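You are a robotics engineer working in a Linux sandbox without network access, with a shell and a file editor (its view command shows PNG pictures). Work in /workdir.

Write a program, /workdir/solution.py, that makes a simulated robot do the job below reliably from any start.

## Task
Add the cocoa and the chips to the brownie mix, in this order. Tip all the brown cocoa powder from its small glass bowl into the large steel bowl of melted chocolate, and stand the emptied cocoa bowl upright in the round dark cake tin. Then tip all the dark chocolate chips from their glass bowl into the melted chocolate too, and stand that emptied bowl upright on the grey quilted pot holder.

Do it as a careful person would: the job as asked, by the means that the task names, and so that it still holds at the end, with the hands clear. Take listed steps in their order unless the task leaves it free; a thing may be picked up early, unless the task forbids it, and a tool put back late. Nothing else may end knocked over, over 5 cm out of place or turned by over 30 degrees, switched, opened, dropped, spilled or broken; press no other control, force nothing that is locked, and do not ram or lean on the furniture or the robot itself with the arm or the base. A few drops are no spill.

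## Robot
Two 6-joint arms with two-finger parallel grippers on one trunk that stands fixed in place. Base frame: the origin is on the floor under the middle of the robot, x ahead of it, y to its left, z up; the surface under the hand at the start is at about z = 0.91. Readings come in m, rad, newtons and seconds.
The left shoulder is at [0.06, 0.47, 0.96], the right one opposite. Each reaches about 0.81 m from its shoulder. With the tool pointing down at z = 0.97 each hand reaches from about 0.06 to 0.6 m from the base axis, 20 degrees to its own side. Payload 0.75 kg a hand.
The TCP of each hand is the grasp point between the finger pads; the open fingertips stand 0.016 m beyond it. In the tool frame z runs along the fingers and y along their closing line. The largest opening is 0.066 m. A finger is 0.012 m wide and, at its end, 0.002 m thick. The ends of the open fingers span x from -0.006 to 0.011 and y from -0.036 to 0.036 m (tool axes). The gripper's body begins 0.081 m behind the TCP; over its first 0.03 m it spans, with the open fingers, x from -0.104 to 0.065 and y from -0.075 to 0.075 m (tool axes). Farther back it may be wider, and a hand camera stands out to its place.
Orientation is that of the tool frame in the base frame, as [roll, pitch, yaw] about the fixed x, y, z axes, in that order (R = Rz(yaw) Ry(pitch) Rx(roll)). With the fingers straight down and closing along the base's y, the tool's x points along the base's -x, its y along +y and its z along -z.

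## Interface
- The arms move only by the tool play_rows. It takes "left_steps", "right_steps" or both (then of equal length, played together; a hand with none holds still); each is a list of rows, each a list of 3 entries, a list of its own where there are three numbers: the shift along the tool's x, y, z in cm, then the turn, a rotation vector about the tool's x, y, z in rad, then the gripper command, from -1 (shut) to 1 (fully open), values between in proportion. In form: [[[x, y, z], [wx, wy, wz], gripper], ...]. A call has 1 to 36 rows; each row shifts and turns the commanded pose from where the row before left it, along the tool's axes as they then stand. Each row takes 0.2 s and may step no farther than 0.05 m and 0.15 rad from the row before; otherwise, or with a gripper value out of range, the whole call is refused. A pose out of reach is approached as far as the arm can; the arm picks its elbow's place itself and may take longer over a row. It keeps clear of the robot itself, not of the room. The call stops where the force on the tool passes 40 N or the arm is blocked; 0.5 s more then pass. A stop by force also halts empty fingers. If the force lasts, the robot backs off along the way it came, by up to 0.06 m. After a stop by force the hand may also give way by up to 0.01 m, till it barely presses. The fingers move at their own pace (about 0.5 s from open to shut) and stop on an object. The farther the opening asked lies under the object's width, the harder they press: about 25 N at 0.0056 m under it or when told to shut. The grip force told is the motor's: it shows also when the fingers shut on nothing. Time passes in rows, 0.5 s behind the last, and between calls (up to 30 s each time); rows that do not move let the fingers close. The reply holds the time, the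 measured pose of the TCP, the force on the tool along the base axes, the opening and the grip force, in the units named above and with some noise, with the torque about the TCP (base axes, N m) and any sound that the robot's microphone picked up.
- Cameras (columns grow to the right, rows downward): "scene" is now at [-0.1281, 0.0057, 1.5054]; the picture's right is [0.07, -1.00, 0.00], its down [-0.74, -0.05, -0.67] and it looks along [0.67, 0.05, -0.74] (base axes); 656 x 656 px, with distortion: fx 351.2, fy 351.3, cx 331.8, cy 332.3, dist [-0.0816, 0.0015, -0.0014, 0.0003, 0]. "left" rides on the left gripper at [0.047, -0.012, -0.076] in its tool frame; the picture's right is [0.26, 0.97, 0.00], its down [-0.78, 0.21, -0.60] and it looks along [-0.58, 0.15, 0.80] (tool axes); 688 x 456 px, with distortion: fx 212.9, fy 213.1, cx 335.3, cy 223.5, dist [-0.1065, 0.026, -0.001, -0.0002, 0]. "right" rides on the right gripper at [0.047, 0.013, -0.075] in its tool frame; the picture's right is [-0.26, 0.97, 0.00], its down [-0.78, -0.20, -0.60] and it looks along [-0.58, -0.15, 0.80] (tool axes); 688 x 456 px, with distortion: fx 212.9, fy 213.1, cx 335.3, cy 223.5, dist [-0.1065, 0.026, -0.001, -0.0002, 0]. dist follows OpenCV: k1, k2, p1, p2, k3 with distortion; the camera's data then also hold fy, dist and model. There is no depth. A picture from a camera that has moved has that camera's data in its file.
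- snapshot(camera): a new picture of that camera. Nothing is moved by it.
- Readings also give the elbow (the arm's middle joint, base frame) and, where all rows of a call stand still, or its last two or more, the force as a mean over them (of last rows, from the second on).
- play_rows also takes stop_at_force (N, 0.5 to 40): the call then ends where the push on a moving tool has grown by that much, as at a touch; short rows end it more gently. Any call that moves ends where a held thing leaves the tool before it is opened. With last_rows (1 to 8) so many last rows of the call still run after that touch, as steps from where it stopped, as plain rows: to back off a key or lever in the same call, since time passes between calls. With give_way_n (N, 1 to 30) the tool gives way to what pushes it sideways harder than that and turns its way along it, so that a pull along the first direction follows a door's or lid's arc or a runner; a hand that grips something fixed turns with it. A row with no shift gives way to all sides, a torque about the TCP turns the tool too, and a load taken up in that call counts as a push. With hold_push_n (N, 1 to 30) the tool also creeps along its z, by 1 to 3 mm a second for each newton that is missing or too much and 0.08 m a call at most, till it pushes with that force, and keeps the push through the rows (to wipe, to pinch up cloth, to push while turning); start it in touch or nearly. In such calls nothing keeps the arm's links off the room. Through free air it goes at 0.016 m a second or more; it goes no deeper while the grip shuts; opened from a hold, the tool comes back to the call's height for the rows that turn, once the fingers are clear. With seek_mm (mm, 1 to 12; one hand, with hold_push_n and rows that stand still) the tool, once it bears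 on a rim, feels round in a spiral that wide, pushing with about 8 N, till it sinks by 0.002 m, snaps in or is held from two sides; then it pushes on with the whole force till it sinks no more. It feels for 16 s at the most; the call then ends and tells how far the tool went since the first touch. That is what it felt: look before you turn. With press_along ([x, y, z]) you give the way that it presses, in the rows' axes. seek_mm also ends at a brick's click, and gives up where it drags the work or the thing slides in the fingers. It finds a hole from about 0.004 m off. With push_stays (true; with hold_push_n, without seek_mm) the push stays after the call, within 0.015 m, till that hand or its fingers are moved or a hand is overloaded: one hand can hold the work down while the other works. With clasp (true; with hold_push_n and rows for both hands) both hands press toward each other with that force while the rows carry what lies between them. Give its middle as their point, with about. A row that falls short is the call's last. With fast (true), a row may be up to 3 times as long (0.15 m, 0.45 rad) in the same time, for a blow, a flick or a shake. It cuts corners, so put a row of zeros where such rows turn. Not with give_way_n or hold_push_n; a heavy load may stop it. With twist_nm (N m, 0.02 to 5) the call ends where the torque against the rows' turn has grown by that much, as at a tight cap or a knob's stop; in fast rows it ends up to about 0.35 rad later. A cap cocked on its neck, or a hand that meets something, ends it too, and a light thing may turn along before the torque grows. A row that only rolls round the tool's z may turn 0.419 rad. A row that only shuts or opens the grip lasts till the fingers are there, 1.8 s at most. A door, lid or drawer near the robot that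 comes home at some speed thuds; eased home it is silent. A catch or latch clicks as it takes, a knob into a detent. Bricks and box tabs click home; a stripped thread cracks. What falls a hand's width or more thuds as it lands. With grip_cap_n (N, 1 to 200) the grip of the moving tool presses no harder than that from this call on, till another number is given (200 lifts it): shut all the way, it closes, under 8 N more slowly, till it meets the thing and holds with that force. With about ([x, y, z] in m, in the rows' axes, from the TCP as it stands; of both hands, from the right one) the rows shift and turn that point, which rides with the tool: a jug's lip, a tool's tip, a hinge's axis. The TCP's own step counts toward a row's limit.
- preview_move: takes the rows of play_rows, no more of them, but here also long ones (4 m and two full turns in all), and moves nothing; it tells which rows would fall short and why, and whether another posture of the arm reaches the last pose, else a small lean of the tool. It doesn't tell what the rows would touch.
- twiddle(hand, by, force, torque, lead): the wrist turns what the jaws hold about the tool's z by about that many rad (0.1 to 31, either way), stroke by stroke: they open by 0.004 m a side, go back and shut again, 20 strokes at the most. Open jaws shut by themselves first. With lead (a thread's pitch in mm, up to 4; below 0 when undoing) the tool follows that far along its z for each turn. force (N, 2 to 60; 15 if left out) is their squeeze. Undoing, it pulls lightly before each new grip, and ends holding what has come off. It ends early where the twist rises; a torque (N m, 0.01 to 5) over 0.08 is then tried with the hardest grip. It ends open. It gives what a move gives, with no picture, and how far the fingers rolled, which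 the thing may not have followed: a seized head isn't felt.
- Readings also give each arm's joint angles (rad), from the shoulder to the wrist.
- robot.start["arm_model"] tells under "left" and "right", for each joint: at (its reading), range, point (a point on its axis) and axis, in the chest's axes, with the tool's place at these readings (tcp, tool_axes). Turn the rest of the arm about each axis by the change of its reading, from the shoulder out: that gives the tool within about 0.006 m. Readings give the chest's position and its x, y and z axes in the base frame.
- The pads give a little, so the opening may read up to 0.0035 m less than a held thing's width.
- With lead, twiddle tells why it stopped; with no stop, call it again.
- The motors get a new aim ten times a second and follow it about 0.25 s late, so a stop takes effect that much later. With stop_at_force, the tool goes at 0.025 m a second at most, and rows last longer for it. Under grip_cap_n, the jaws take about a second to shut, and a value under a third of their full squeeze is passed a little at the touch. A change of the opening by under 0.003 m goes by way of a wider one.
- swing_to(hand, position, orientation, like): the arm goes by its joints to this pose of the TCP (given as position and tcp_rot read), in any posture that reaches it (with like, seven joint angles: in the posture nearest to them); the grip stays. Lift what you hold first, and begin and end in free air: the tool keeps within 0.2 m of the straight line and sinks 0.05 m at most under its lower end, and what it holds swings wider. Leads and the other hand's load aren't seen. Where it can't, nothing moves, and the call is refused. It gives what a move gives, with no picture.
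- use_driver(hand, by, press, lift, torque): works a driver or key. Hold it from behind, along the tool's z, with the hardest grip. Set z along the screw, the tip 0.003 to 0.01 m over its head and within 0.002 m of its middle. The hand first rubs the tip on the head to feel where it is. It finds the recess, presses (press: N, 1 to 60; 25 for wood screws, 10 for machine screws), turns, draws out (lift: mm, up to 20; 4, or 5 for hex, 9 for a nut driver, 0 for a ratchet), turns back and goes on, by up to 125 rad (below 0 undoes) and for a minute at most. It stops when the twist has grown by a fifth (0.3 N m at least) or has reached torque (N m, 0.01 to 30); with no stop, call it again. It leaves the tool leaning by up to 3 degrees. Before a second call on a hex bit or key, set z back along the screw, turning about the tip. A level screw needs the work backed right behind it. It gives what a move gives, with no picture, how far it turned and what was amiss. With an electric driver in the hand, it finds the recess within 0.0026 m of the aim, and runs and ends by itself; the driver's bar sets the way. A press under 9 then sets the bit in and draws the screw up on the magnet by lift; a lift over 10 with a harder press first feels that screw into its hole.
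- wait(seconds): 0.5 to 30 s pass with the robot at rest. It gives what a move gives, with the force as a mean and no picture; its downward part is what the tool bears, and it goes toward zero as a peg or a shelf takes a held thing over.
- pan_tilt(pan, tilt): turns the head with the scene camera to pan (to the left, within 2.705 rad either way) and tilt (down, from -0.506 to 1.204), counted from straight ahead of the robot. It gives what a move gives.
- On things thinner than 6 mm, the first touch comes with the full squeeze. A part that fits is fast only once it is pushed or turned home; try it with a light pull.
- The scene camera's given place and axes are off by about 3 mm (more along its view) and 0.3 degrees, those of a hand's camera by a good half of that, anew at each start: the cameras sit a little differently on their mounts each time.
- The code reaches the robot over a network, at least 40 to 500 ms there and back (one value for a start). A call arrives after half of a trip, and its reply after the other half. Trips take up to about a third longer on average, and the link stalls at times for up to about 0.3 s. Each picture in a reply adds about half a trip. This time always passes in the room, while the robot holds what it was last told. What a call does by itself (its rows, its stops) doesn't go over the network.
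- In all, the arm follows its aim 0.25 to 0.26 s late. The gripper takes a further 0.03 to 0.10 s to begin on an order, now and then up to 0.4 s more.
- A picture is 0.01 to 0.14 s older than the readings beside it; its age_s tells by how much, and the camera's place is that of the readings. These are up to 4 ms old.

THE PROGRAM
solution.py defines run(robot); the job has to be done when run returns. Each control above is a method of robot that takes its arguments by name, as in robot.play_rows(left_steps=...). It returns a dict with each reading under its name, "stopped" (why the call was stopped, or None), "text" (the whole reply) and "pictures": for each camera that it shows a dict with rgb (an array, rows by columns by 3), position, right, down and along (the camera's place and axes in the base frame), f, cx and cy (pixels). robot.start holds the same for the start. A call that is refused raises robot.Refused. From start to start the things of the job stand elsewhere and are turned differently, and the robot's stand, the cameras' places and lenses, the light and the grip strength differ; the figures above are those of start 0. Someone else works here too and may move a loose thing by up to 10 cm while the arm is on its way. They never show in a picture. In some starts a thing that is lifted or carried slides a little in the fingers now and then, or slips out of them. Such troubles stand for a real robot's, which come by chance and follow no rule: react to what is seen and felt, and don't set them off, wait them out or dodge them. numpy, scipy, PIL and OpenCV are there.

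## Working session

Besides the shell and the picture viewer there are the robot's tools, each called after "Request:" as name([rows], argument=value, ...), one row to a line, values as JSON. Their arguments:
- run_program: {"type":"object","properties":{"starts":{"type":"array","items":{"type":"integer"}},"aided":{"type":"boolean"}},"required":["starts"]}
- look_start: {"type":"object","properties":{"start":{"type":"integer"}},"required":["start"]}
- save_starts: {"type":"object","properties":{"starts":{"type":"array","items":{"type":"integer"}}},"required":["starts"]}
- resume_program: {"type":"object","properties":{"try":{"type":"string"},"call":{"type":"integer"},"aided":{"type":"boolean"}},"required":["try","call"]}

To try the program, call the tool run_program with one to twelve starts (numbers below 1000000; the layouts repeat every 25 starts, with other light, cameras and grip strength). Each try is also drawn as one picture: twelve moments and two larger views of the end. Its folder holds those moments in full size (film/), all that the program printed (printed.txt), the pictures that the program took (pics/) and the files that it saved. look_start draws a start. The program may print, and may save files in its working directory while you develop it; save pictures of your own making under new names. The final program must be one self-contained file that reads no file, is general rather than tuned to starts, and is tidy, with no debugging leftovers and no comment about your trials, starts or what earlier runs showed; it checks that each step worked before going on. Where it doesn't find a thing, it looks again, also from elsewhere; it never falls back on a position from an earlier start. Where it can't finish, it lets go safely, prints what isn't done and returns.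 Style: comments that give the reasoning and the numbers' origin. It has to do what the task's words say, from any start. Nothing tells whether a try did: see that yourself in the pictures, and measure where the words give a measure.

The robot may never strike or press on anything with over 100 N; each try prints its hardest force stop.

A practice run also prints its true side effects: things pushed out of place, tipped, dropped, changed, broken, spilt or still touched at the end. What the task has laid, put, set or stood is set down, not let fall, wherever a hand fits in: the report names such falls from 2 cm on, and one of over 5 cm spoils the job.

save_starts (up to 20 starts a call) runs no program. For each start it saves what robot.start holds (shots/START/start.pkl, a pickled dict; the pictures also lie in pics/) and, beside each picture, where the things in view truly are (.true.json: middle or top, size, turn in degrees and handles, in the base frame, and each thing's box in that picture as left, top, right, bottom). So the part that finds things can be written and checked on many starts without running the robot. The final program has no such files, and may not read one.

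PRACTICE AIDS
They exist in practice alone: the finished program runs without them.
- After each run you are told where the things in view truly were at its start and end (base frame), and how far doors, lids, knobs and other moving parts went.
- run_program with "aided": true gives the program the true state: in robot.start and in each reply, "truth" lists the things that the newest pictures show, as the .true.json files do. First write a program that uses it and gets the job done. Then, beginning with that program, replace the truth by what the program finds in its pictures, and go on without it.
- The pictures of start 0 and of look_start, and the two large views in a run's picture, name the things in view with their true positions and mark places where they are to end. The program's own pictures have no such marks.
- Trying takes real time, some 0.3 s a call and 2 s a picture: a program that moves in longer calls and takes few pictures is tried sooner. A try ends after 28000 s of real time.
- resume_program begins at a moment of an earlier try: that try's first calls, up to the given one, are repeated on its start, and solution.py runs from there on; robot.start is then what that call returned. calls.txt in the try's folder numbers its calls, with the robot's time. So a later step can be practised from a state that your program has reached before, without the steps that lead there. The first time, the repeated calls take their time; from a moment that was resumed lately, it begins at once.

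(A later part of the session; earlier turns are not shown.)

Request:
run_program(starts=[25,26,27,28,29,30,31,32,33,34,35,36], aided=true)

```text
start 25: the program ran to its end; ended at 64 s after 28 calls; force stops 0; side effects: none; picture: runs/016_start25/film.png
truly, at the start (base frame, m): small glass bowl of cocoa middle [0.376, -0.215, 0.938], turned 133.0 degrees; large steel mixing bowl middle [0.49, 0.05, 0.963], turned -90.0 degrees; cake tin top [0.58, -0.21, 0.914], turned -90.0 degrees; glass bowl of chocolate chips middle [0.355, 0.309, 0.943], turned -163.0 degrees; pot holder middle [0.624, 0.312, 0.916], turned 85.0 degrees; cake tin middle [0.58, -0.21, 0.947], turned -90.0 degrees; top right bench unit drawer middle [0.517, -0.565, 0.779], slid to 0.0 (shut 0.0, open 0.475)
truly, at the end (base frame, m): small glass bowl of cocoa middle [0.378, -0.214, 0.938], turned 130.0 degrees; large steel mixing bowl middle [0.49, 0.05, 0.963], turned -90.0 degrees; cake tin top [0.58, -0.21, 0.914], turned -90.0 degrees; glass bowl of chocolate chips middle [0.355, 0.309, 0.943], turned -163.0 degrees; pot holder middle [0.624, 0.312, 0.916], turned 85.0 degrees; cake tin middle [0.58, -0.21, 0.947], turned -90.0 degrees; top right bench unit drawer middle [0.517, -0.565, 0.779], slid to 0.0 (shut 0.0, open 0.475)
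truly, parts that move: top right bench unit drawer slides from 0 (shut) to 475 (open) mm: 0 at the start, 0 to 0 on the way, 0 at the end
mode {'off': {'cocoa bowl': (0.1, 0), 'chips bowl': (0.1, 0), 'cake tin': (-0.1, 0), 'pot holder': (-0.1, 0)}}
Giving up: the controller broke the call off; the robot may have moved
Not done: the cocoa bowl is not emptied into the steel bowl
Not done: the cocoa bowl does not stand at the cake tin
Not done: the chips bowl is not emptied into the steel bowl
Not done: the chips bowl does not stand at the pot holder

start 26: the program ran to its end; ended at 66 s after 28 calls; force stops 0; side effects: something was spilt; picture: runs/016_start26/film.png
truly, at the start (base frame, m): small glass bowl of cocoa middle [0.404, -0.306, 0.938], turned -159.0 degrees; large steel mixing bowl middle [0.54, 0.0, 0.963], turned -90.0 degrees; cake tin top [0.63, -0.26, 0.914], turned -90.0 degrees; glass bowl of chocolate chips middle [0.416, 0.304, 0.943], turned 54.0 degrees; pot holder middle [0.63, 0.27, 0.916], turned -90.0 degrees; cake tin middle [0.63, -0.26, 0.947], turned -90.0 degrees
truly, at the end (base frame, m): small glass bowl of cocoa middle [0.407, -0.306, 0.938], turned -169.0 degrees; large steel mixing bowl middle [0.54, 0.0, 0.963], turned -90.0 degrees; cake tin top [0.63, -0.26, 0.914], turned -90.0 degrees; glass bowl of chocolate chips middle [0.416, 0.304, 0.943], turned 54.0 degrees; pot holder middle [0.63, 0.27, 0.916], turned -90.0 degrees
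truly, parts that move: top right bench unit drawer slides from 0 (shut) to 475 (open) mm: 0 at the start, 0 to 0 on the way, 0 at the end
mode {'off': {'cocoa bowl': (-0.1, 0), 'chips bowl': (-0.1, 0), 'cake tin': (0, -0.1), 'pot holder': (0, 0.1)}}
Giving up: the controller broke the call off; the robot may have moved
Not done: the cocoa bowl is not emptied into the steel bowl
Not done: the cocoa bowl does not stand at the cake tin
Not done: the chips bowl is not emptied into the steel bowl
Not done: the chips bowl does not stand at the pot holder

start 27: the program ran to its end; ended at 63 s after 28 calls; force stops 0; side effects: none; picture: runs/016_start27/film.png
truly, at the start (base frame, m): small glass bowl of cocoa middle [0.309, -0.288, 0.938], turned 11.0 degrees; large steel mixing bowl middle [0.44, -0.05, 0.963], turned -90.0 degrees; cake tin top [0.53, -0.31, 0.914], turned -90.0 degrees; glass bowl of chocolate chips middle [0.316, 0.214, 0.943], turned 35.0 degrees; pot holder middle [0.537, 0.218, 0.916], turned -85.0 degrees; cake tin middle [0.53, -0.31, 0.947], turned -90.0 degrees; kitchen scale tare button middle [0.544, 0.695, 0.929], slid to -0.0 (shut 0.0, open 0.002); large glass bowl of sugar middle [0.655, 0.47, 0.963], turned -90.0 degrees; top left bench unit drawer middle [0.467, 0.565, 0.779], slid to 0.0 (shut 0.0, open 0.475)
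truly, at the end (base frame, m): small glass bowl of cocoa middle [0.312, -0.29, 0.938], turned 4.0 degrees; large steel mixing bowl middle [0.44, -0.05, 0.963], turned -90.0 degrees; cake tin top [0.53, -0.31, 0.914], turned -90.0 degrees; glass bowl of chocolate chips middle [0.316, 0.214, 0.943], turned 35.0 degrees; pot holder middle [0.537, 0.218, 0.916], turned -85.0 degrees; cake tin middle [0.53, -0.31, 0.947], turned -90.0 degrees; kitchen scale tare button middle [0.544, 0.695, 0.929], slid to -0.0 (shut 0.0, open 0.002); large glass bowl of sugar middle [0.655, 0.47, 0.963], turned -90.0 degrees; top left bench unit drawer middle [0.467, 0.565, 0.779], slid to 0.0 (shut 0.0, open 0.475)
truly, parts that move: kitchen scale tare button slides from 0 (shut) to 2 (open) mm: -0 at the start, -0 to -0 on the way, -0 at the end; top left bench unit drawer slides from 0 (shut) to 475 (open) mm: 0 at the start, 0 to 0 on the way, 0 at the end; top right bench unit drawer slides from 0 (shut) to 475 (open) mm: 0 at the start, 0 to 0 on the way, 0 at the end
mode {'off': {'cocoa bowl': (0, 0.1), 'chips bowl': (0, -0.1), 'cake tin': (0.1, 0), 'pot holder': (0.1, 0)}}
Setback with the cocoa bowl: the hand camera does not show the cocoa bowl
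Giving up: the controller broke the call off; the robot may have moved
Not done: the cocoa bowl is not emptied into the steel bowl
Not done: the cocoa bowl does not stand at the cake tin
Not done: the chips bowl is not emptied into the steel bowl
Not done: the chips bowl does not stand at the pot holder

start 28: the program ran to its end; ended at 138 s after 61 calls; force stops 0; side effects: none; picture: runs/016_start28/film.png
truly, at the start (base frame, m): small glass bowl of cocoa middle [0.279, -0.292, 0.938], turned -16.0 degrees; large steel mixing bowl middle [0.44, 0.0, 0.963], turned -90.0 degrees; cake tin top [0.53, -0.26, 0.914], turned -90.0 degrees; glass bowl of chocolate chips middle [0.308, 0.292, 0.943], turned -165.0 degrees; pot holder middle [0.53, 0.27, 0.916], turned -90.0 degrees; cake tin middle [0.53, -0.26, 0.947], turned -90.0 degrees; large glass bowl of sugar middle [0.655, 0.52, 0.963], turned -90.0 degrees; kitchen scale tare button middle [0.544, 0.745, 0.929], slid to -0.0 (shut 0.0, open 0.002); top right bench unit drawer middle [0.467, -0.615, 0.779], slid to 0.0 (shut 0.0, open 0.475); top left bench unit drawer middle [0.467, 0.615, 0.779], slid to 0.0 (shut 0.0, open 0.475)
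truly, at the end (base frame, m): small glass bowl of cocoa middle [0.538, -0.238, 0.942], turned -28.0 degrees; large steel mixing bowl middle [0.44, 0.0, 0.963], turned -90.0 degrees; glass bowl of chocolate chips middle [0.521, 0.29, 0.953], turned -149.0 degrees; pot holder middle [0.53, 0.27, 0.916], turned -90.0 degrees; cake tin middle [0.53, -0.26, 0.947], turned -90.0 degrees; large glass bowl of sugar middle [0.655, 0.52, 0.963], turned -90.0 degrees; top left bench unit drawer middle [0.467, 0.615, 0.779], slid to 0.0 (shut 0.0, open 0.475); top right bench unit drawer middle [0.467, -0.615, 0.779], slid to 0.0 (shut 0.0, open 0.475)
truly, parts that move: kitchen scale tare button slides from 0 (shut) to 2 (open) mm: -0 at the start, -0 to -0 on the way, -0 at the end; top right bench unit drawer slides from 0 (shut) to 475 (open) mm: 0 at the start, 0 to 0 on the way, 0 at the end; top left bench unit drawer slides from 0 (shut) to 475 (open) mm: 0 at the start, 0 to 0 on the way, 0 at the end
mode {'off': {'cocoa bowl': (0, -0.1), 'chips bowl': (0, 0.1), 'cake tin': (0, 0.1), 'pot holder': (0, -0.1)}}

start 29: the program ran to its end; ended at 61 s after 28 calls; force stops 0; side effects: none; picture: runs/016_start29/film.png
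truly, at the start (base frame, m): small glass bowl of cocoa middle [0.303, -0.294, 0.938], turned -86.0 degrees; large steel mixing bowl middle [0.44, -0.05, 0.963], turned -90.0 degrees; cake tin top [0.561, -0.324, 0.914], turned -1.0 degrees; glass bowl of chocolate chips middle [0.328, 0.205, 0.943], turned -177.0 degrees; pot holder middle [0.53, 0.22, 0.916], turned -90.0 degrees; cake tin middle [0.561, -0.324, 0.947], turned -1.0 degrees; kitchen scale tare button middle [0.544, 0.695, 0.929], slid to -0.0 (shut 0.0, open 0.002); large glass bowl of sugar middle [0.655, 0.47, 0.963], turned -90.0 degrees; top left bench unit drawer middle [0.467, 0.565, 0.779], slid to 0.0 (shut 0.0, open 0.475)
truly, at the end (base frame, m): small glass bowl of cocoa middle [0.31, -0.297, 0.938], turned -88.0 degrees; large steel mixing bowl middle [0.44, -0.05, 0.963], turned -90.0 degrees; cake tin top [0.561, -0.324, 0.914], turned -1.0 degrees; glass bowl of chocolate chips middle [0.328, 0.205, 0.943], turned -177.0 degrees; pot holder middle [0.53, 0.22, 0.916], turned -90.0 degrees; cake tin middle [0.561, -0.324, 0.947], turned -1.0 degrees; kitchen scale tare button middle [0.544, 0.695, 0.929], slid to -0.0 (shut 0.0, open 0.002); large glass bowl of sugar middle [0.655, 0.47, 0.963], turned -90.0 degrees; top left bench unit drawer middle [0.467, 0.565, 0.779], slid to 0.0 (shut 0.0, open 0.475)
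truly, parts that move: kitchen scale tare button slides from 0 (shut) to 2 (open) mm: -0 at the start, -0 to -0 on the way, -0 at the end; top left bench unit drawer slides from 0 (shut) to 475 (open) mm: 0 at the start, 0 to 0 on the way, 0 at the end; top right bench unit drawer slides from 0 (shut) to 475 (open) mm: 0 at the start, 0 to 0 on the way, 0 at the end
mode {'off': {'steel bowl': (0.07, 0.07)}, 'hide': 1}
Giving up: the controller broke the call off; the robot may have moved
Not done: the cocoa bowl is not emptied into the steel bowl
Not done: the cocoa bowl does not stand at the cake tin
Not done: the chips bowl is not emptied into the steel bowl
Not done: the chips bowl does not stand at the pot holder

start 30: the program ran to its end; ended at 88 s after 42 calls; force stops 0; side effects: none; picture: runs/016_start30/film.png
truly, at the start (base frame, m): small glass bowl of cocoa middle [0.381, -0.325, 0.938], turned 176.0 degrees; large steel mixing bowl middle [0.49, -0.05, 0.963], turned -90.0 degrees; cake tin top [0.58, -0.31, 0.914], turned -90.0 degrees; glass bowl of chocolate chips middle [0.361, 0.256, 0.943], turned 7.0 degrees; pot holder middle [0.58, 0.22, 0.916], turned -90.0 degrees; cake tin middle [0.58, -0.31, 0.947], turned -90.0 degrees; kitchen scale tare button middle [0.594, 0.695, 0.929], slid to -0.0 (shut 0.0, open 0.002); top left bench unit drawer middle [0.517, 0.565, 0.779], slid to 0.0 (shut 0.0, open 0.475)
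truly, at the end (base frame, m): small glass bowl of cocoa middle [0.392, -0.329, 0.938], turned 172.0 degrees; large steel mixing bowl middle [0.49, -0.05, 0.963], turned -90.0 degrees; cake tin top [0.58, -0.31, 0.914], turned -90.0 degrees; glass bowl of chocolate chips middle [0.361, 0.256, 0.943], turned 7.0 degrees; pot holder middle [0.58, 0.22, 0.916], turned -90.0 degrees; cake tin middle [0.58, -0.31, 0.947], turned -90.0 degrees; kitchen scale tare button middle [0.594, 0.695, 0.929], slid to -0.0 (shut 0.0, open 0.002); top left bench unit drawer middle [0.517, 0.565, 0.779], slid to 0.0 (shut 0.0, open 0.475)
truly, parts that move: kitchen scale tare button slides from 0 (shut) to 2 (open) mm: -0 at the start, -0 to -0 on the way, -0 at the end; top left bench unit drawer slides from 0 (shut) to 475 (open) mm: 0 at the start, 0 to 0 on the way, 0 at the end; top right bench unit drawer slides from 0 (shut) to 475 (open) mm: 0 at the start, 0 to 0 on the way, 0 at the end
mode {'regrip': 1}
Setback with the cocoa bowl: the rim does not sit well between the fingers
Giving up: the controller broke the call off; the robot may have moved
Not done: the cocoa bowl is not emptied into the steel bowl
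Not done: the cocoa bowl does not stand at the cake tin
Not done: the chips bowl is not emptied into the steel bowl
Not done: the chips bowl does not stand at the pot holder

start 31: the program ran to its end; ended at 57 s after 25 calls; force stops 0; side effects: none; picture: runs/016_start31/film.png
truly, at the start (base frame, m): small glass bowl of cocoa middle [0.324, -0.355, 0.938], turned 160.0 degrees; large steel mixing bowl middle [0.44, -0.1, 0.963], turned -90.0 degrees; cake tin top [0.53, -0.36, 0.914], turned -90.0 degrees; glass bowl of chocolate chips middle [0.326, 0.174, 0.943], turned 5.0 degrees; pot holder middle [0.53, 0.17, 0.916], turned -90.0 degrees; cake tin middle [0.53, -0.36, 0.947], turned -90.0 degrees; kitchen scale tare button middle [0.544, 0.645, 0.929], slid to -0.0 (shut 0.0, open 0.002); large glass bowl of sugar middle [0.655, 0.42, 0.963], turned -90.0 degrees; top left bench unit drawer middle [0.467, 0.515, 0.779], slid to 0.0 (shut 0.0, open 0.475)
truly, at the end (base frame, m): small glass bowl of cocoa middle [0.325, -0.356, 0.938], turned 149.0 degrees; large steel mixing bowl middle [0.44, -0.1, 0.963], turned -90.0 degrees; cake tin top [0.53, -0.36, 0.914], turned -90.0 degrees; glass bowl of chocolate chips middle [0.326, 0.174, 0.943], turned 5.0 degrees; pot holder middle [0.53, 0.17, 0.916], turned -90.0 degrees; cake tin middle [0.53, -0.36, 0.947], turned -90.0 degrees; kitchen scale tare button middle [0.544, 0.645, 0.929], slid to -0.0 (shut 0.0, open 0.002); large glass bowl of sugar middle [0.655, 0.42, 0.963], turned -90.0 degrees; top left bench unit drawer middle [0.467, 0.515, 0.779], slid to 0.0 (shut 0.0, open 0.475)
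truly, parts that move: kitchen scale tare button slides from 0 (shut) to 2 (open) mm: -0 at the start, -0 to -0 on the way, -0 at the end; top left bench unit drawer slides from 0 (shut) to 475 (open) mm: 0 at the start, 0 to 0 on the way, 0 at the end; top right bench unit drawer slides from 0 (shut) to 475 (open) mm: 0 at the start, 0 to 0 on the way, 0 at the end
mode {'remains': 1, 'pan': 1}
Giving up: the controller broke the call off; the robot may have moved
Not done: the cocoa bowl is not emptied into the steel bowl
Not done: the cocoa bowl does not stand at the cake tin
Not done: the chips bowl is not emptied into the steel bowl
Not done: the chips bowl does not stand at the pot holder

start 32: the program ran to its end; ended at 63 s after 26 calls; force stops 0; side effects: spilled 8 ml or g; something was spilt; picture: runs/016_start32/film.png
truly, at the start (base frame, m): small glass bowl of cocoa middle [0.431, -0.266, 0.938], turned -23.0 degrees; large steel mixing bowl middle [0.54, 0.0, 0.963], turned -90.0 degrees; cake tin top [0.63, -0.26, 0.914], turned -90.0 degrees; glass bowl of chocolate chips middle [0.397, 0.331, 0.943], turned -71.0 degrees; pot holder middle [0.66, 0.266, 0.916], turned 85.0 degrees
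truly, at the end (base frame, m): small glass bowl of cocoa middle [0.434, -0.267, 0.939], turned -27.0 degrees; large steel mixing bowl middle [0.54, 0.0, 0.963], turned -90.0 degrees; cake tin top [0.63, -0.26, 0.914], turned -90.0 degrees; glass bowl of chocolate chips middle [0.397, 0.331, 0.943], turned -71.0 degrees; pot holder middle [0.66, 0.266, 0.916], turned 85.0 degrees
truly, parts that move: top right bench unit drawer slides from 0 (shut) to 475 (open) mm: 0 at the start, 0 to 0 on the way, -0 at the end
mode {}
Giving up: the controller broke the call off; the robot may have moved
Not done: the cocoa bowl is not emptied into the steel bowl
Not done: the cocoa bowl does not stand at the cake tin
Not done: the chips bowl is not emptied into the steel bowl
Not done: the chips bowl does not stand at the pot holder

start 33: the program ran to its end; ended at 53 s after 23 calls; force stops 0; side effects: none; picture: runs/016_start33/film.png
truly, at the start (base frame, m): small glass bowl of cocoa middle [0.368, -0.327, 0.938], turned -93.0 degrees; large steel mixing bowl middle [0.49, -0.05, 0.963], turned -90.0 degrees; cake tin top [0.606, -0.32, 0.914], turned 180.0 degrees; glass bowl of chocolate chips middle [0.342, 0.25, 0.943], turned 109.0 degrees; pot holder middle [0.58, 0.22, 0.916], turned -90.0 degrees; cake tin middle [0.606, -0.32, 0.947], turned 180.0 degrees; kitchen scale tare button middle [0.594, 0.695, 0.929], slid to -0.0 (shut 0.0, open 0.002); top left bench unit drawer middle [0.517, 0.565, 0.779], slid to 0.0 (shut 0.0, open 0.475)
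truly, at the end (base frame, m): small glass bowl of cocoa middle [0.37, -0.329, 0.938], turned -97.0 degrees; large steel mixing bowl middle [0.49, -0.05, 0.963], turned -90.0 degrees; cake tin top [0.606, -0.32, 0.914], turned 180.0 degrees; glass bowl of chocolate chips middle [0.342, 0.25, 0.943], turned 109.0 degrees; pot holder middle [0.58, 0.22, 0.916], turned -90.0 degrees; cake tin middle [0.606, -0.32, 0.947], turned 180.0 degrees; kitchen scale tare button middle [0.594, 0.695, 0.929], slid to -0.0 (shut 0.0, open 0.002); top left bench unit drawer middle [0.517, 0.565, 0.779], slid to 0.0 (shut 0.0, open 0.475)
truly, parts that move: kitchen scale tare button slides from 0 (shut) to 2 (open) mm: -0 at the start, -0 to -0 on the way, -0 at the end; top left bench unit drawer slides from 0 (shut) to 475 (open) mm: 0 at the start, 0 to 0 on the way, 0 at the end; top right bench unit drawer slides from 0 (shut) to 475 (open) mm: 0 at the start, 0 to 0 on the way, 0 at the end
mode {'misplace': (-0.085, 0.02)}
Giving up: the controller broke the call off; the robot may have moved
Not done: the cocoa bowl is not emptied into the steel bowl
Not done: the cocoa bowl does not stand at the cake tin
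Not done: the chips bowl is not emptied into the steel bowl
Not done: the chips bowl does not stand at the pot holder

start 34: the program ran to its end; ended at 56 s after 25 calls; force stops 0; side effects: none; picture: runs/016_start34/film.png
truly, at the start (base frame, m): small glass bowl of cocoa middle [0.375, -0.318, 0.938], turned 20.0 degrees; large steel mixing bowl middle [0.49, -0.05, 0.963], turned -90.0 degrees; cake tin top [0.58, -0.31, 0.914], turned -90.0 degrees; glass bowl of chocolate chips middle [0.361, 0.262, 0.943], turned 6.0 degrees; pot holder middle [0.58, 0.22, 0.916], turned -90.0 degrees; cake tin middle [0.58, -0.31, 0.947], turned -90.0 degrees; kitchen scale tare button middle [0.594, 0.695, 0.929], slid to -0.0 (shut 0.0, open 0.002); top left bench unit drawer middle [0.517, 0.565, 0.779], slid to 0.0 (shut 0.0, open 0.475)
truly, at the end (base frame, m): small glass bowl of cocoa middle [0.378, -0.317, 0.938], turned 20.0 degrees; large steel mixing bowl middle [0.49, -0.05, 0.963], turned -90.0 degrees; cake tin top [0.58, -0.31, 0.914], turned -90.0 degrees; glass bowl of chocolate chips middle [0.361, 0.262, 0.943], turned 6.0 degrees; pot holder middle [0.58, 0.22, 0.916], turned -90.0 degrees; cake tin middle [0.58, -0.31, 0.947], turned -90.0 degrees; kitchen scale tare button middle [0.594, 0.695, 0.929], slid to -0.0 (shut 0.0, open 0.002); top left bench unit drawer middle [0.517, 0.565, 0.779], slid to 0.0 (shut 0.0, open 0.475)
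truly, parts that move: kitchen scale tare button slides from 0 (shut) to 2 (open) mm: -0 at the start, -0 to -0 on the way, -0 at the end; top left bench unit drawer slides from 0 (shut) to 475 (open) mm: 0 at the start, 0 to 0 on the way, 0 at the end; top right bench unit drawer slides from 0 (shut) to 475 (open) mm: 0 at the start, 0 to 0 on the way, 0 at the end
mode {'misplace': (-0.16, 0.04)}
Giving up: the controller broke the call off; the robot may have moved
Not done: the cocoa bowl is not emptied into the steel bowl
Not done: the cocoa bowl does not stand at the cake tin
Not done: the chips bowl is not emptied into the steel bowl
Not done: the chips bowl does not stand at the pot holder

start 35: the program ran to its end; ended at 54 s after 24 calls; force stops 0; side effects: none; picture: runs/016_start35/film.png
truly, at the start (base frame, m): small glass bowl of cocoa middle [0.293, -0.249, 0.938], turned -150.0 degrees; large steel mixing bowl middle [0.44, 0.0, 0.963], turned -90.0 degrees; cake tin top [0.53, -0.26, 0.914], turned -90.0 degrees; glass bowl of chocolate chips middle [0.303, 0.26, 0.943], turned -28.0 degrees; pot holder middle [0.53, 0.27, 0.916], turned -90.0 degrees; cake tin middle [0.53, -0.26, 0.947], turned -90.0 degrees; large glass bowl of sugar middle [0.655, 0.52, 0.963], turned -90.0 degrees; kitchen scale tare button middle [0.544, 0.745, 0.929], slid to -0.0 (shut 0.0, open 0.002); top left bench unit drawer middle [0.467, 0.615, 0.779], slid to 0.0 (shut 0.0, open 0.475); top right bench unit drawer middle [0.467, -0.615, 0.779], slid to 0.0 (shut 0.0, open 0.475)
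truly, at the end (base frame, m): small glass bowl of cocoa middle [0.298, -0.251, 0.938], turned -160.0 degrees; large steel mixing bowl middle [0.44, 0.0, 0.963], turned -90.0 degrees; cake tin top [0.53, -0.26, 0.914], turned -90.0 degrees; glass bowl of chocolate chips middle [0.303, 0.26, 0.943], turned -28.0 degrees; pot holder middle [0.53, 0.27, 0.916], turned -90.0 degrees; cake tin middle [0.53, -0.26, 0.947], turned -90.0 degrees; large glass bowl of sugar middle [0.655, 0.52, 0.963], turned -90.0 degrees; kitchen scale tare button middle [0.544, 0.745, 0.929], slid to -0.0 (shut 0.0, open 0.002); top left bench unit drawer middle [0.467, 0.615, 0.779], slid to 0.0 (shut 0.0, open 0.475); top right bench unit drawer middle [0.467, -0.615, 0.779], slid to 0.0 (shut 0.0, open 0.475)
truly, parts that move: kitchen scale tare button slides from 0 (shut) to 2 (open) mm: -0 at the start, -0 to -0 on the way, -0 at the end; top left bench unit drawer slides from 0 (shut) to 475 (open) mm: 0 at the start, 0 to 0 on the way, 0 at the end; top right bench unit drawer slides from 0 (shut) to 475 (open) mm: 0 at the start, 0 to 0 on the way, 0 at the end
mode {'trouble': 1}
Giving up: the controller broke the call off; the robot may have moved
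Not done: the cocoa bowl is not emptied into the steel bowl
Not done: the cocoa bowl does not stand at the cake tin
Not done: the chips bowl is not emptied into the steel bowl
Not done: the chips bowl does not stand at the pot holder

start 36: the program ran to its end; ended at 80 s after 36 calls; force stops 0; side effects: none; picture: runs/016_start36/film.png
truly, at the start (base frame, m): small glass bowl of cocoa middle [0.355, -0.358, 0.938], turned -104.0 degrees; large steel mixing bowl middle [0.49, -0.05, 0.963], turned -90.0 degrees; cake tin top [0.58, -0.31, 0.914], turned -90.0 degrees; glass bowl of chocolate chips middle [0.366, 0.276, 0.943], turned -8.0 degrees; pot holder middle [0.58, 0.22, 0.916], turned -90.0 degrees; cake tin middle [0.58, -0.31, 0.947], turned -90.0 degrees; kitchen scale tare button middle [0.594, 0.695, 0.929], slid to -0.0 (shut 0.0, open 0.002); top left bench unit drawer middle [0.517, 0.565, 0.779], slid to 0.0 (shut 0.0, open 0.475)
truly, at the end (base frame, m): small glass bowl of cocoa middle [0.358, -0.356, 0.938], turned -113.0 degrees; large steel mixing bowl middle [0.49, -0.05, 0.963], turned -90.0 degrees; cake tin top [0.58, -0.31, 0.914], turned -90.0 degrees; glass bowl of chocolate chips middle [0.366, 0.276, 0.943], turned -8.0 degrees; pot holder middle [0.58, 0.22, 0.916], turned -90.0 degrees; cake tin middle [0.58, -0.31, 0.947], turned -90.0 degrees; kitchen scale tare button middle [0.594, 0.695, 0.929], slid to -0.0 (shut 0.0, open 0.002); top left bench unit drawer middle [0.517, 0.565, 0.779], slid to 0.0 (shut 0.0, open 0.475)
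truly, parts that move: kitchen scale tare button slides from 0 (shut) to 2 (open) mm: -0 at the start, -0 to -0 on the way, -0 at the end; top left bench unit drawer slides from 0 (shut) to 475 (open) mm: 0 at the start, 0 to 0 on the way, 0 at the end; top right bench unit drawer slides from 0 (shut) to 475 (open) mm: 0 at the start, 0 to 0 on the way, 0 at the end
mode {'miss': 1}
Setback with the cocoa bowl: the fingers did not close on the rim alone
Giving up: the controller broke the call off; the robot may have moved
Not done: the cocoa bowl is not emptied into the steel bowl
Not done: the cocoa bowl does not stand at the cake tin
Not done: the chips bowl is not emptied into the steel bowl
Not done: the chips bowl does not stand at the pot holder
```

```bash
cd /workdir; ls; ls runs | tail -20; cat dev/p1_head.py dev/p3_arm.py
```

```text
dev
pics
runs
shots
solution.py
start0
view
008_start15
009_start15
010_start15
011_start15
012_start15
013_start15
014_start15
015_start15
016_start25
016_start26
016_start27
016_start28
016_start29
016_start30
016_start31
016_start32
016_start33
016_start34
016_start35
016_start36
"""Tip the cocoa, then the chips, into the steel bowl and put the emptied glass bowls away.

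Both glass bowls are wider than the gripper opens, so each is pinched by its rim.
The head camera finds the things by outline and colour, and finds each of them again
just before it is used, because someone may have moved it. The hand camera measures
the rim relative to the fingers, which takes the error of the arm's readings out of
the grasp. Lengths are in metres, and poses are 4 x 4 matrices in the base frame. A
bowl's frame lies in the middle of its rim, with z out of the mouth and x towards the
pinched spot.
"""
from dataclasses import dataclass, replace

import cv2
import numpy as np
from scipy.spatial.transform import Rotation

X, Y, Z = np.eye(3)
COUNTER_Z = 0.91                    # given with the task


@dataclass(frozen=True)
class Thing:
    """Measured size and looks of a thing; colours are those of View.colours."""
    name: str
    radius: float                   # of its upper edge; half the side of a square
    corner: float                   # radius of that edge's corners: all of it, if round
    height: float
    patch_radius: float             # a disc about its axis that shows its colour
    patch_height: float
    colour: tuple
    tolerance: tuple                # about three times the colour's spread

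    def has_colour(self, colours):
        return (np.abs(colours - self.colour) < self.tolerance).all(axis=-1)


COCOA = Thing("cocoa bowl", 0.056, 0.056, 0.056, 0.028, 0.020,
              (-0.66, 0.23, 0.14), (0.50, 0.13, 0.13))
CHIPS = Thing("chips bowl", 0.0695, 0.0695, 0.066, 0.038, 0.020,
              (-1.25, 0.0, 0.26), (0.70, 0.11, 0.15))
STEEL = Thing("steel bowl", 0.150, 0.150, 0.106, 0.080, 0.050,
              (-1.00, 0.10, 0.22), (0.50, 0.17, 0.20))
TIN = Thing("cake tin", 0.103, 0.103, 0.075, 0.090, 0.075,
            (-0.97, -0.11, 0.26), (0.65, 0.07, 0.14))
HOLDER = Thing("pot holder", 0.090, 0.030, 0.012, 0.075, 0.010,
               (-0.30, -0.14, 0.33), (0.35, 0.07, 0.10))

RIM_TUBE = 0.002                    # half the thickness of the glass
WALL_LEAN = np.radians(15)          # of both glass bowls' walls, just under the rim


class Setback(Exception):
    """A step went wrong in a way that a fresh look and another go may mend."""


class Trouble(Exception):
    """A step did not work and the job cannot go on."""


# ---------------------------------------------------------------- geometry

def unit(v):
    return v / np.linalg.norm(v, axis=-1, keepdims=True)


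def heading(angle):
    """Level unit vector(s) at that angle from x."""
    return np.stack([np.cos(angle), np.sin(angle), np.zeros_like(angle, float)], axis=-1)


def bearing(v):
    return np.arctan2(v[1], v[0])


def turn(rotvec):
    return Rotation.from_rotvec(rotvec).as_matrix()


def pose(rotation, position):
    result = np.eye(4)
    result[:3, :3], result[:3, 3] = rotation, position
    return result


def shifted(frame, by):
    return pose(frame[:3, :3], frame[:3, 3] + by)


def transform(frame, points):
    return points @ frame[:3, :3].T + frame[:3, 3]


def angle_between(a, b):
    return np.arccos(np.clip(unit(a) @ unit(b), -1, 1))


# ---------------------------------------------------------------- moving

FULL_OPENING = 0.066
# Corners of the gripper's body (given with the task) and of the wrist behind it, in tool axes.
HAND_HULL = np.array([(x, y, z) for x in (-0.104, -0.02, 0.065) for y in (-0.075, 0, 0.075)
                      for z in (-0.081, -0.111)]
                     + [(x, y, -0.2) for x in (-0.03, 0.03) for y in (-0.03, 0.03)])


class Arm:
    """One arm, moved by poses of its tool in the base frame."""

    def __init__(self, robot, name):
        self.robot, self.name = robot, name
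        self.side = 1 if name == "right" else -1        # the left arm mirrors the right
        self.reply = robot.start
        self.home = self.aim = self.tool
        self.opening = FULL_OPENING
        self.pace = 1.0                                 # lowered after an unexpected stop
        model = robot.start["arm_model"][name]
        shoulder, elbow, wrist = (np.array(model["point"][i]) for i in (1, 3, 5))
        self.shoulder = shoulder + robot.start["chest position"]
        self.hand_length = np.linalg.norm(model["tcp"] - wrist)
        # 32 mm short of straight, the elbow is bent by 37 degrees. With a straighter arm
        # its friction reads as nearly the 40 N that stop a call.
        self.reach = np.linalg.norm(elbow - shoulder) + np.linalg.norm(wrist - elbow) - 0.032
        self.lens = transform(np.linalg.inv(self.tool), robot.start["pictures"][name]["position"])

    def reading(self, key):
        return self.reply[f"{self.name}_{key}"]

    @property
    def tool(self):
        rotation = Rotation.from_euler("xyz", self.reading("tcp_rot"))
        return pose(rotation.as_matrix(), self.reading("position"))

    @property
    def holds_glass(self):
        """The glass reads 3 to 4 mm between the shut fingers."""
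        return self.opening == 0 and self.reading("width") > 0.0012

    def look(self):
        return View(self.robot.snapshot(camera=self.name)["pictures"][self.name])

    def wrist_from_shoulder(self, tool):
        return tool[:3, 3] - self.hand_length * tool[:3, 2] - self.shoulder

    def shortfall(self, tool):
        """How far the pose must shift level towards the shoulder to be in reach."""
        x, y, z = self.wrist_from_shoulder(tool)
        return max(np.hypot(x, y) - np.sqrt(max(self.reach ** 2 - z ** 2, 0)), 0)

    def drawn_into_reach(self, tool, stretch=0.0):
        outward = heading(bearing(self.wrist_from_shoulder(tool)))
        return shifted(tool, -max(self.shortfall(tool) - stretch, 0) * outward)

    def rows_through(self, poses, step):
        """Rows of at most step and just under the 0.15 rad that are allowed."""
        rows, last = [], self.aim
        grip = 2 * self.opening / FULL_OPENING - 1
        for goal in poses:
            shift = goal[:3, 3] - last[:3, 3]
            spin = Rotation.from_matrix(last[:3, :3].T @ goal[:3, :3]).as_rotvec()
            length = max(np.linalg.norm(shift) / step, np.linalg.norm(spin) / 0.145)
            count = 1 + int(length / self.pace)
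            for i in range(count):
                axes = last[:3, :3] @ turn(spin * i / count)
                rows.append([(100 * shift @ axes / count).tolist(), (spin / count).tolist(), grip])
            last = goal
        return rows

    def try_move(self, *poses, step=0.035, **options):
        """Go through the poses; return why the arm stopped on the way, if it did."""
        rows = self.rows_through(poses, step)
        for first in range(0, len(rows), 36):
            self.reply = self.robot.play_rows(**{f"{self.name}_steps": rows[first:first + 36]},
                                              **options)
            if self.reply["stopped"]:
                self.aim = self.tool
                return self.reply["stopped"]
        self.aim = poses[-1]
        return None

    def move(self, *poses, **options):
        """A move that should meet nothing and lose nothing."""
        held = self.holds_glass
        stopped = self.try_move(*poses, **options)
        if held and not self.holds_glass:
            raise Setback("the bowl slipped out of the fingers")
        if stopped:
            self.pace = 0.6
            raise Setback(stopped)

    def set_opening(self, opening):
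        """Three still rows cover the fingers' delay and their half second of travel."""
        self.opening = opening
        self.try_move(*[self.aim] * 3)
```

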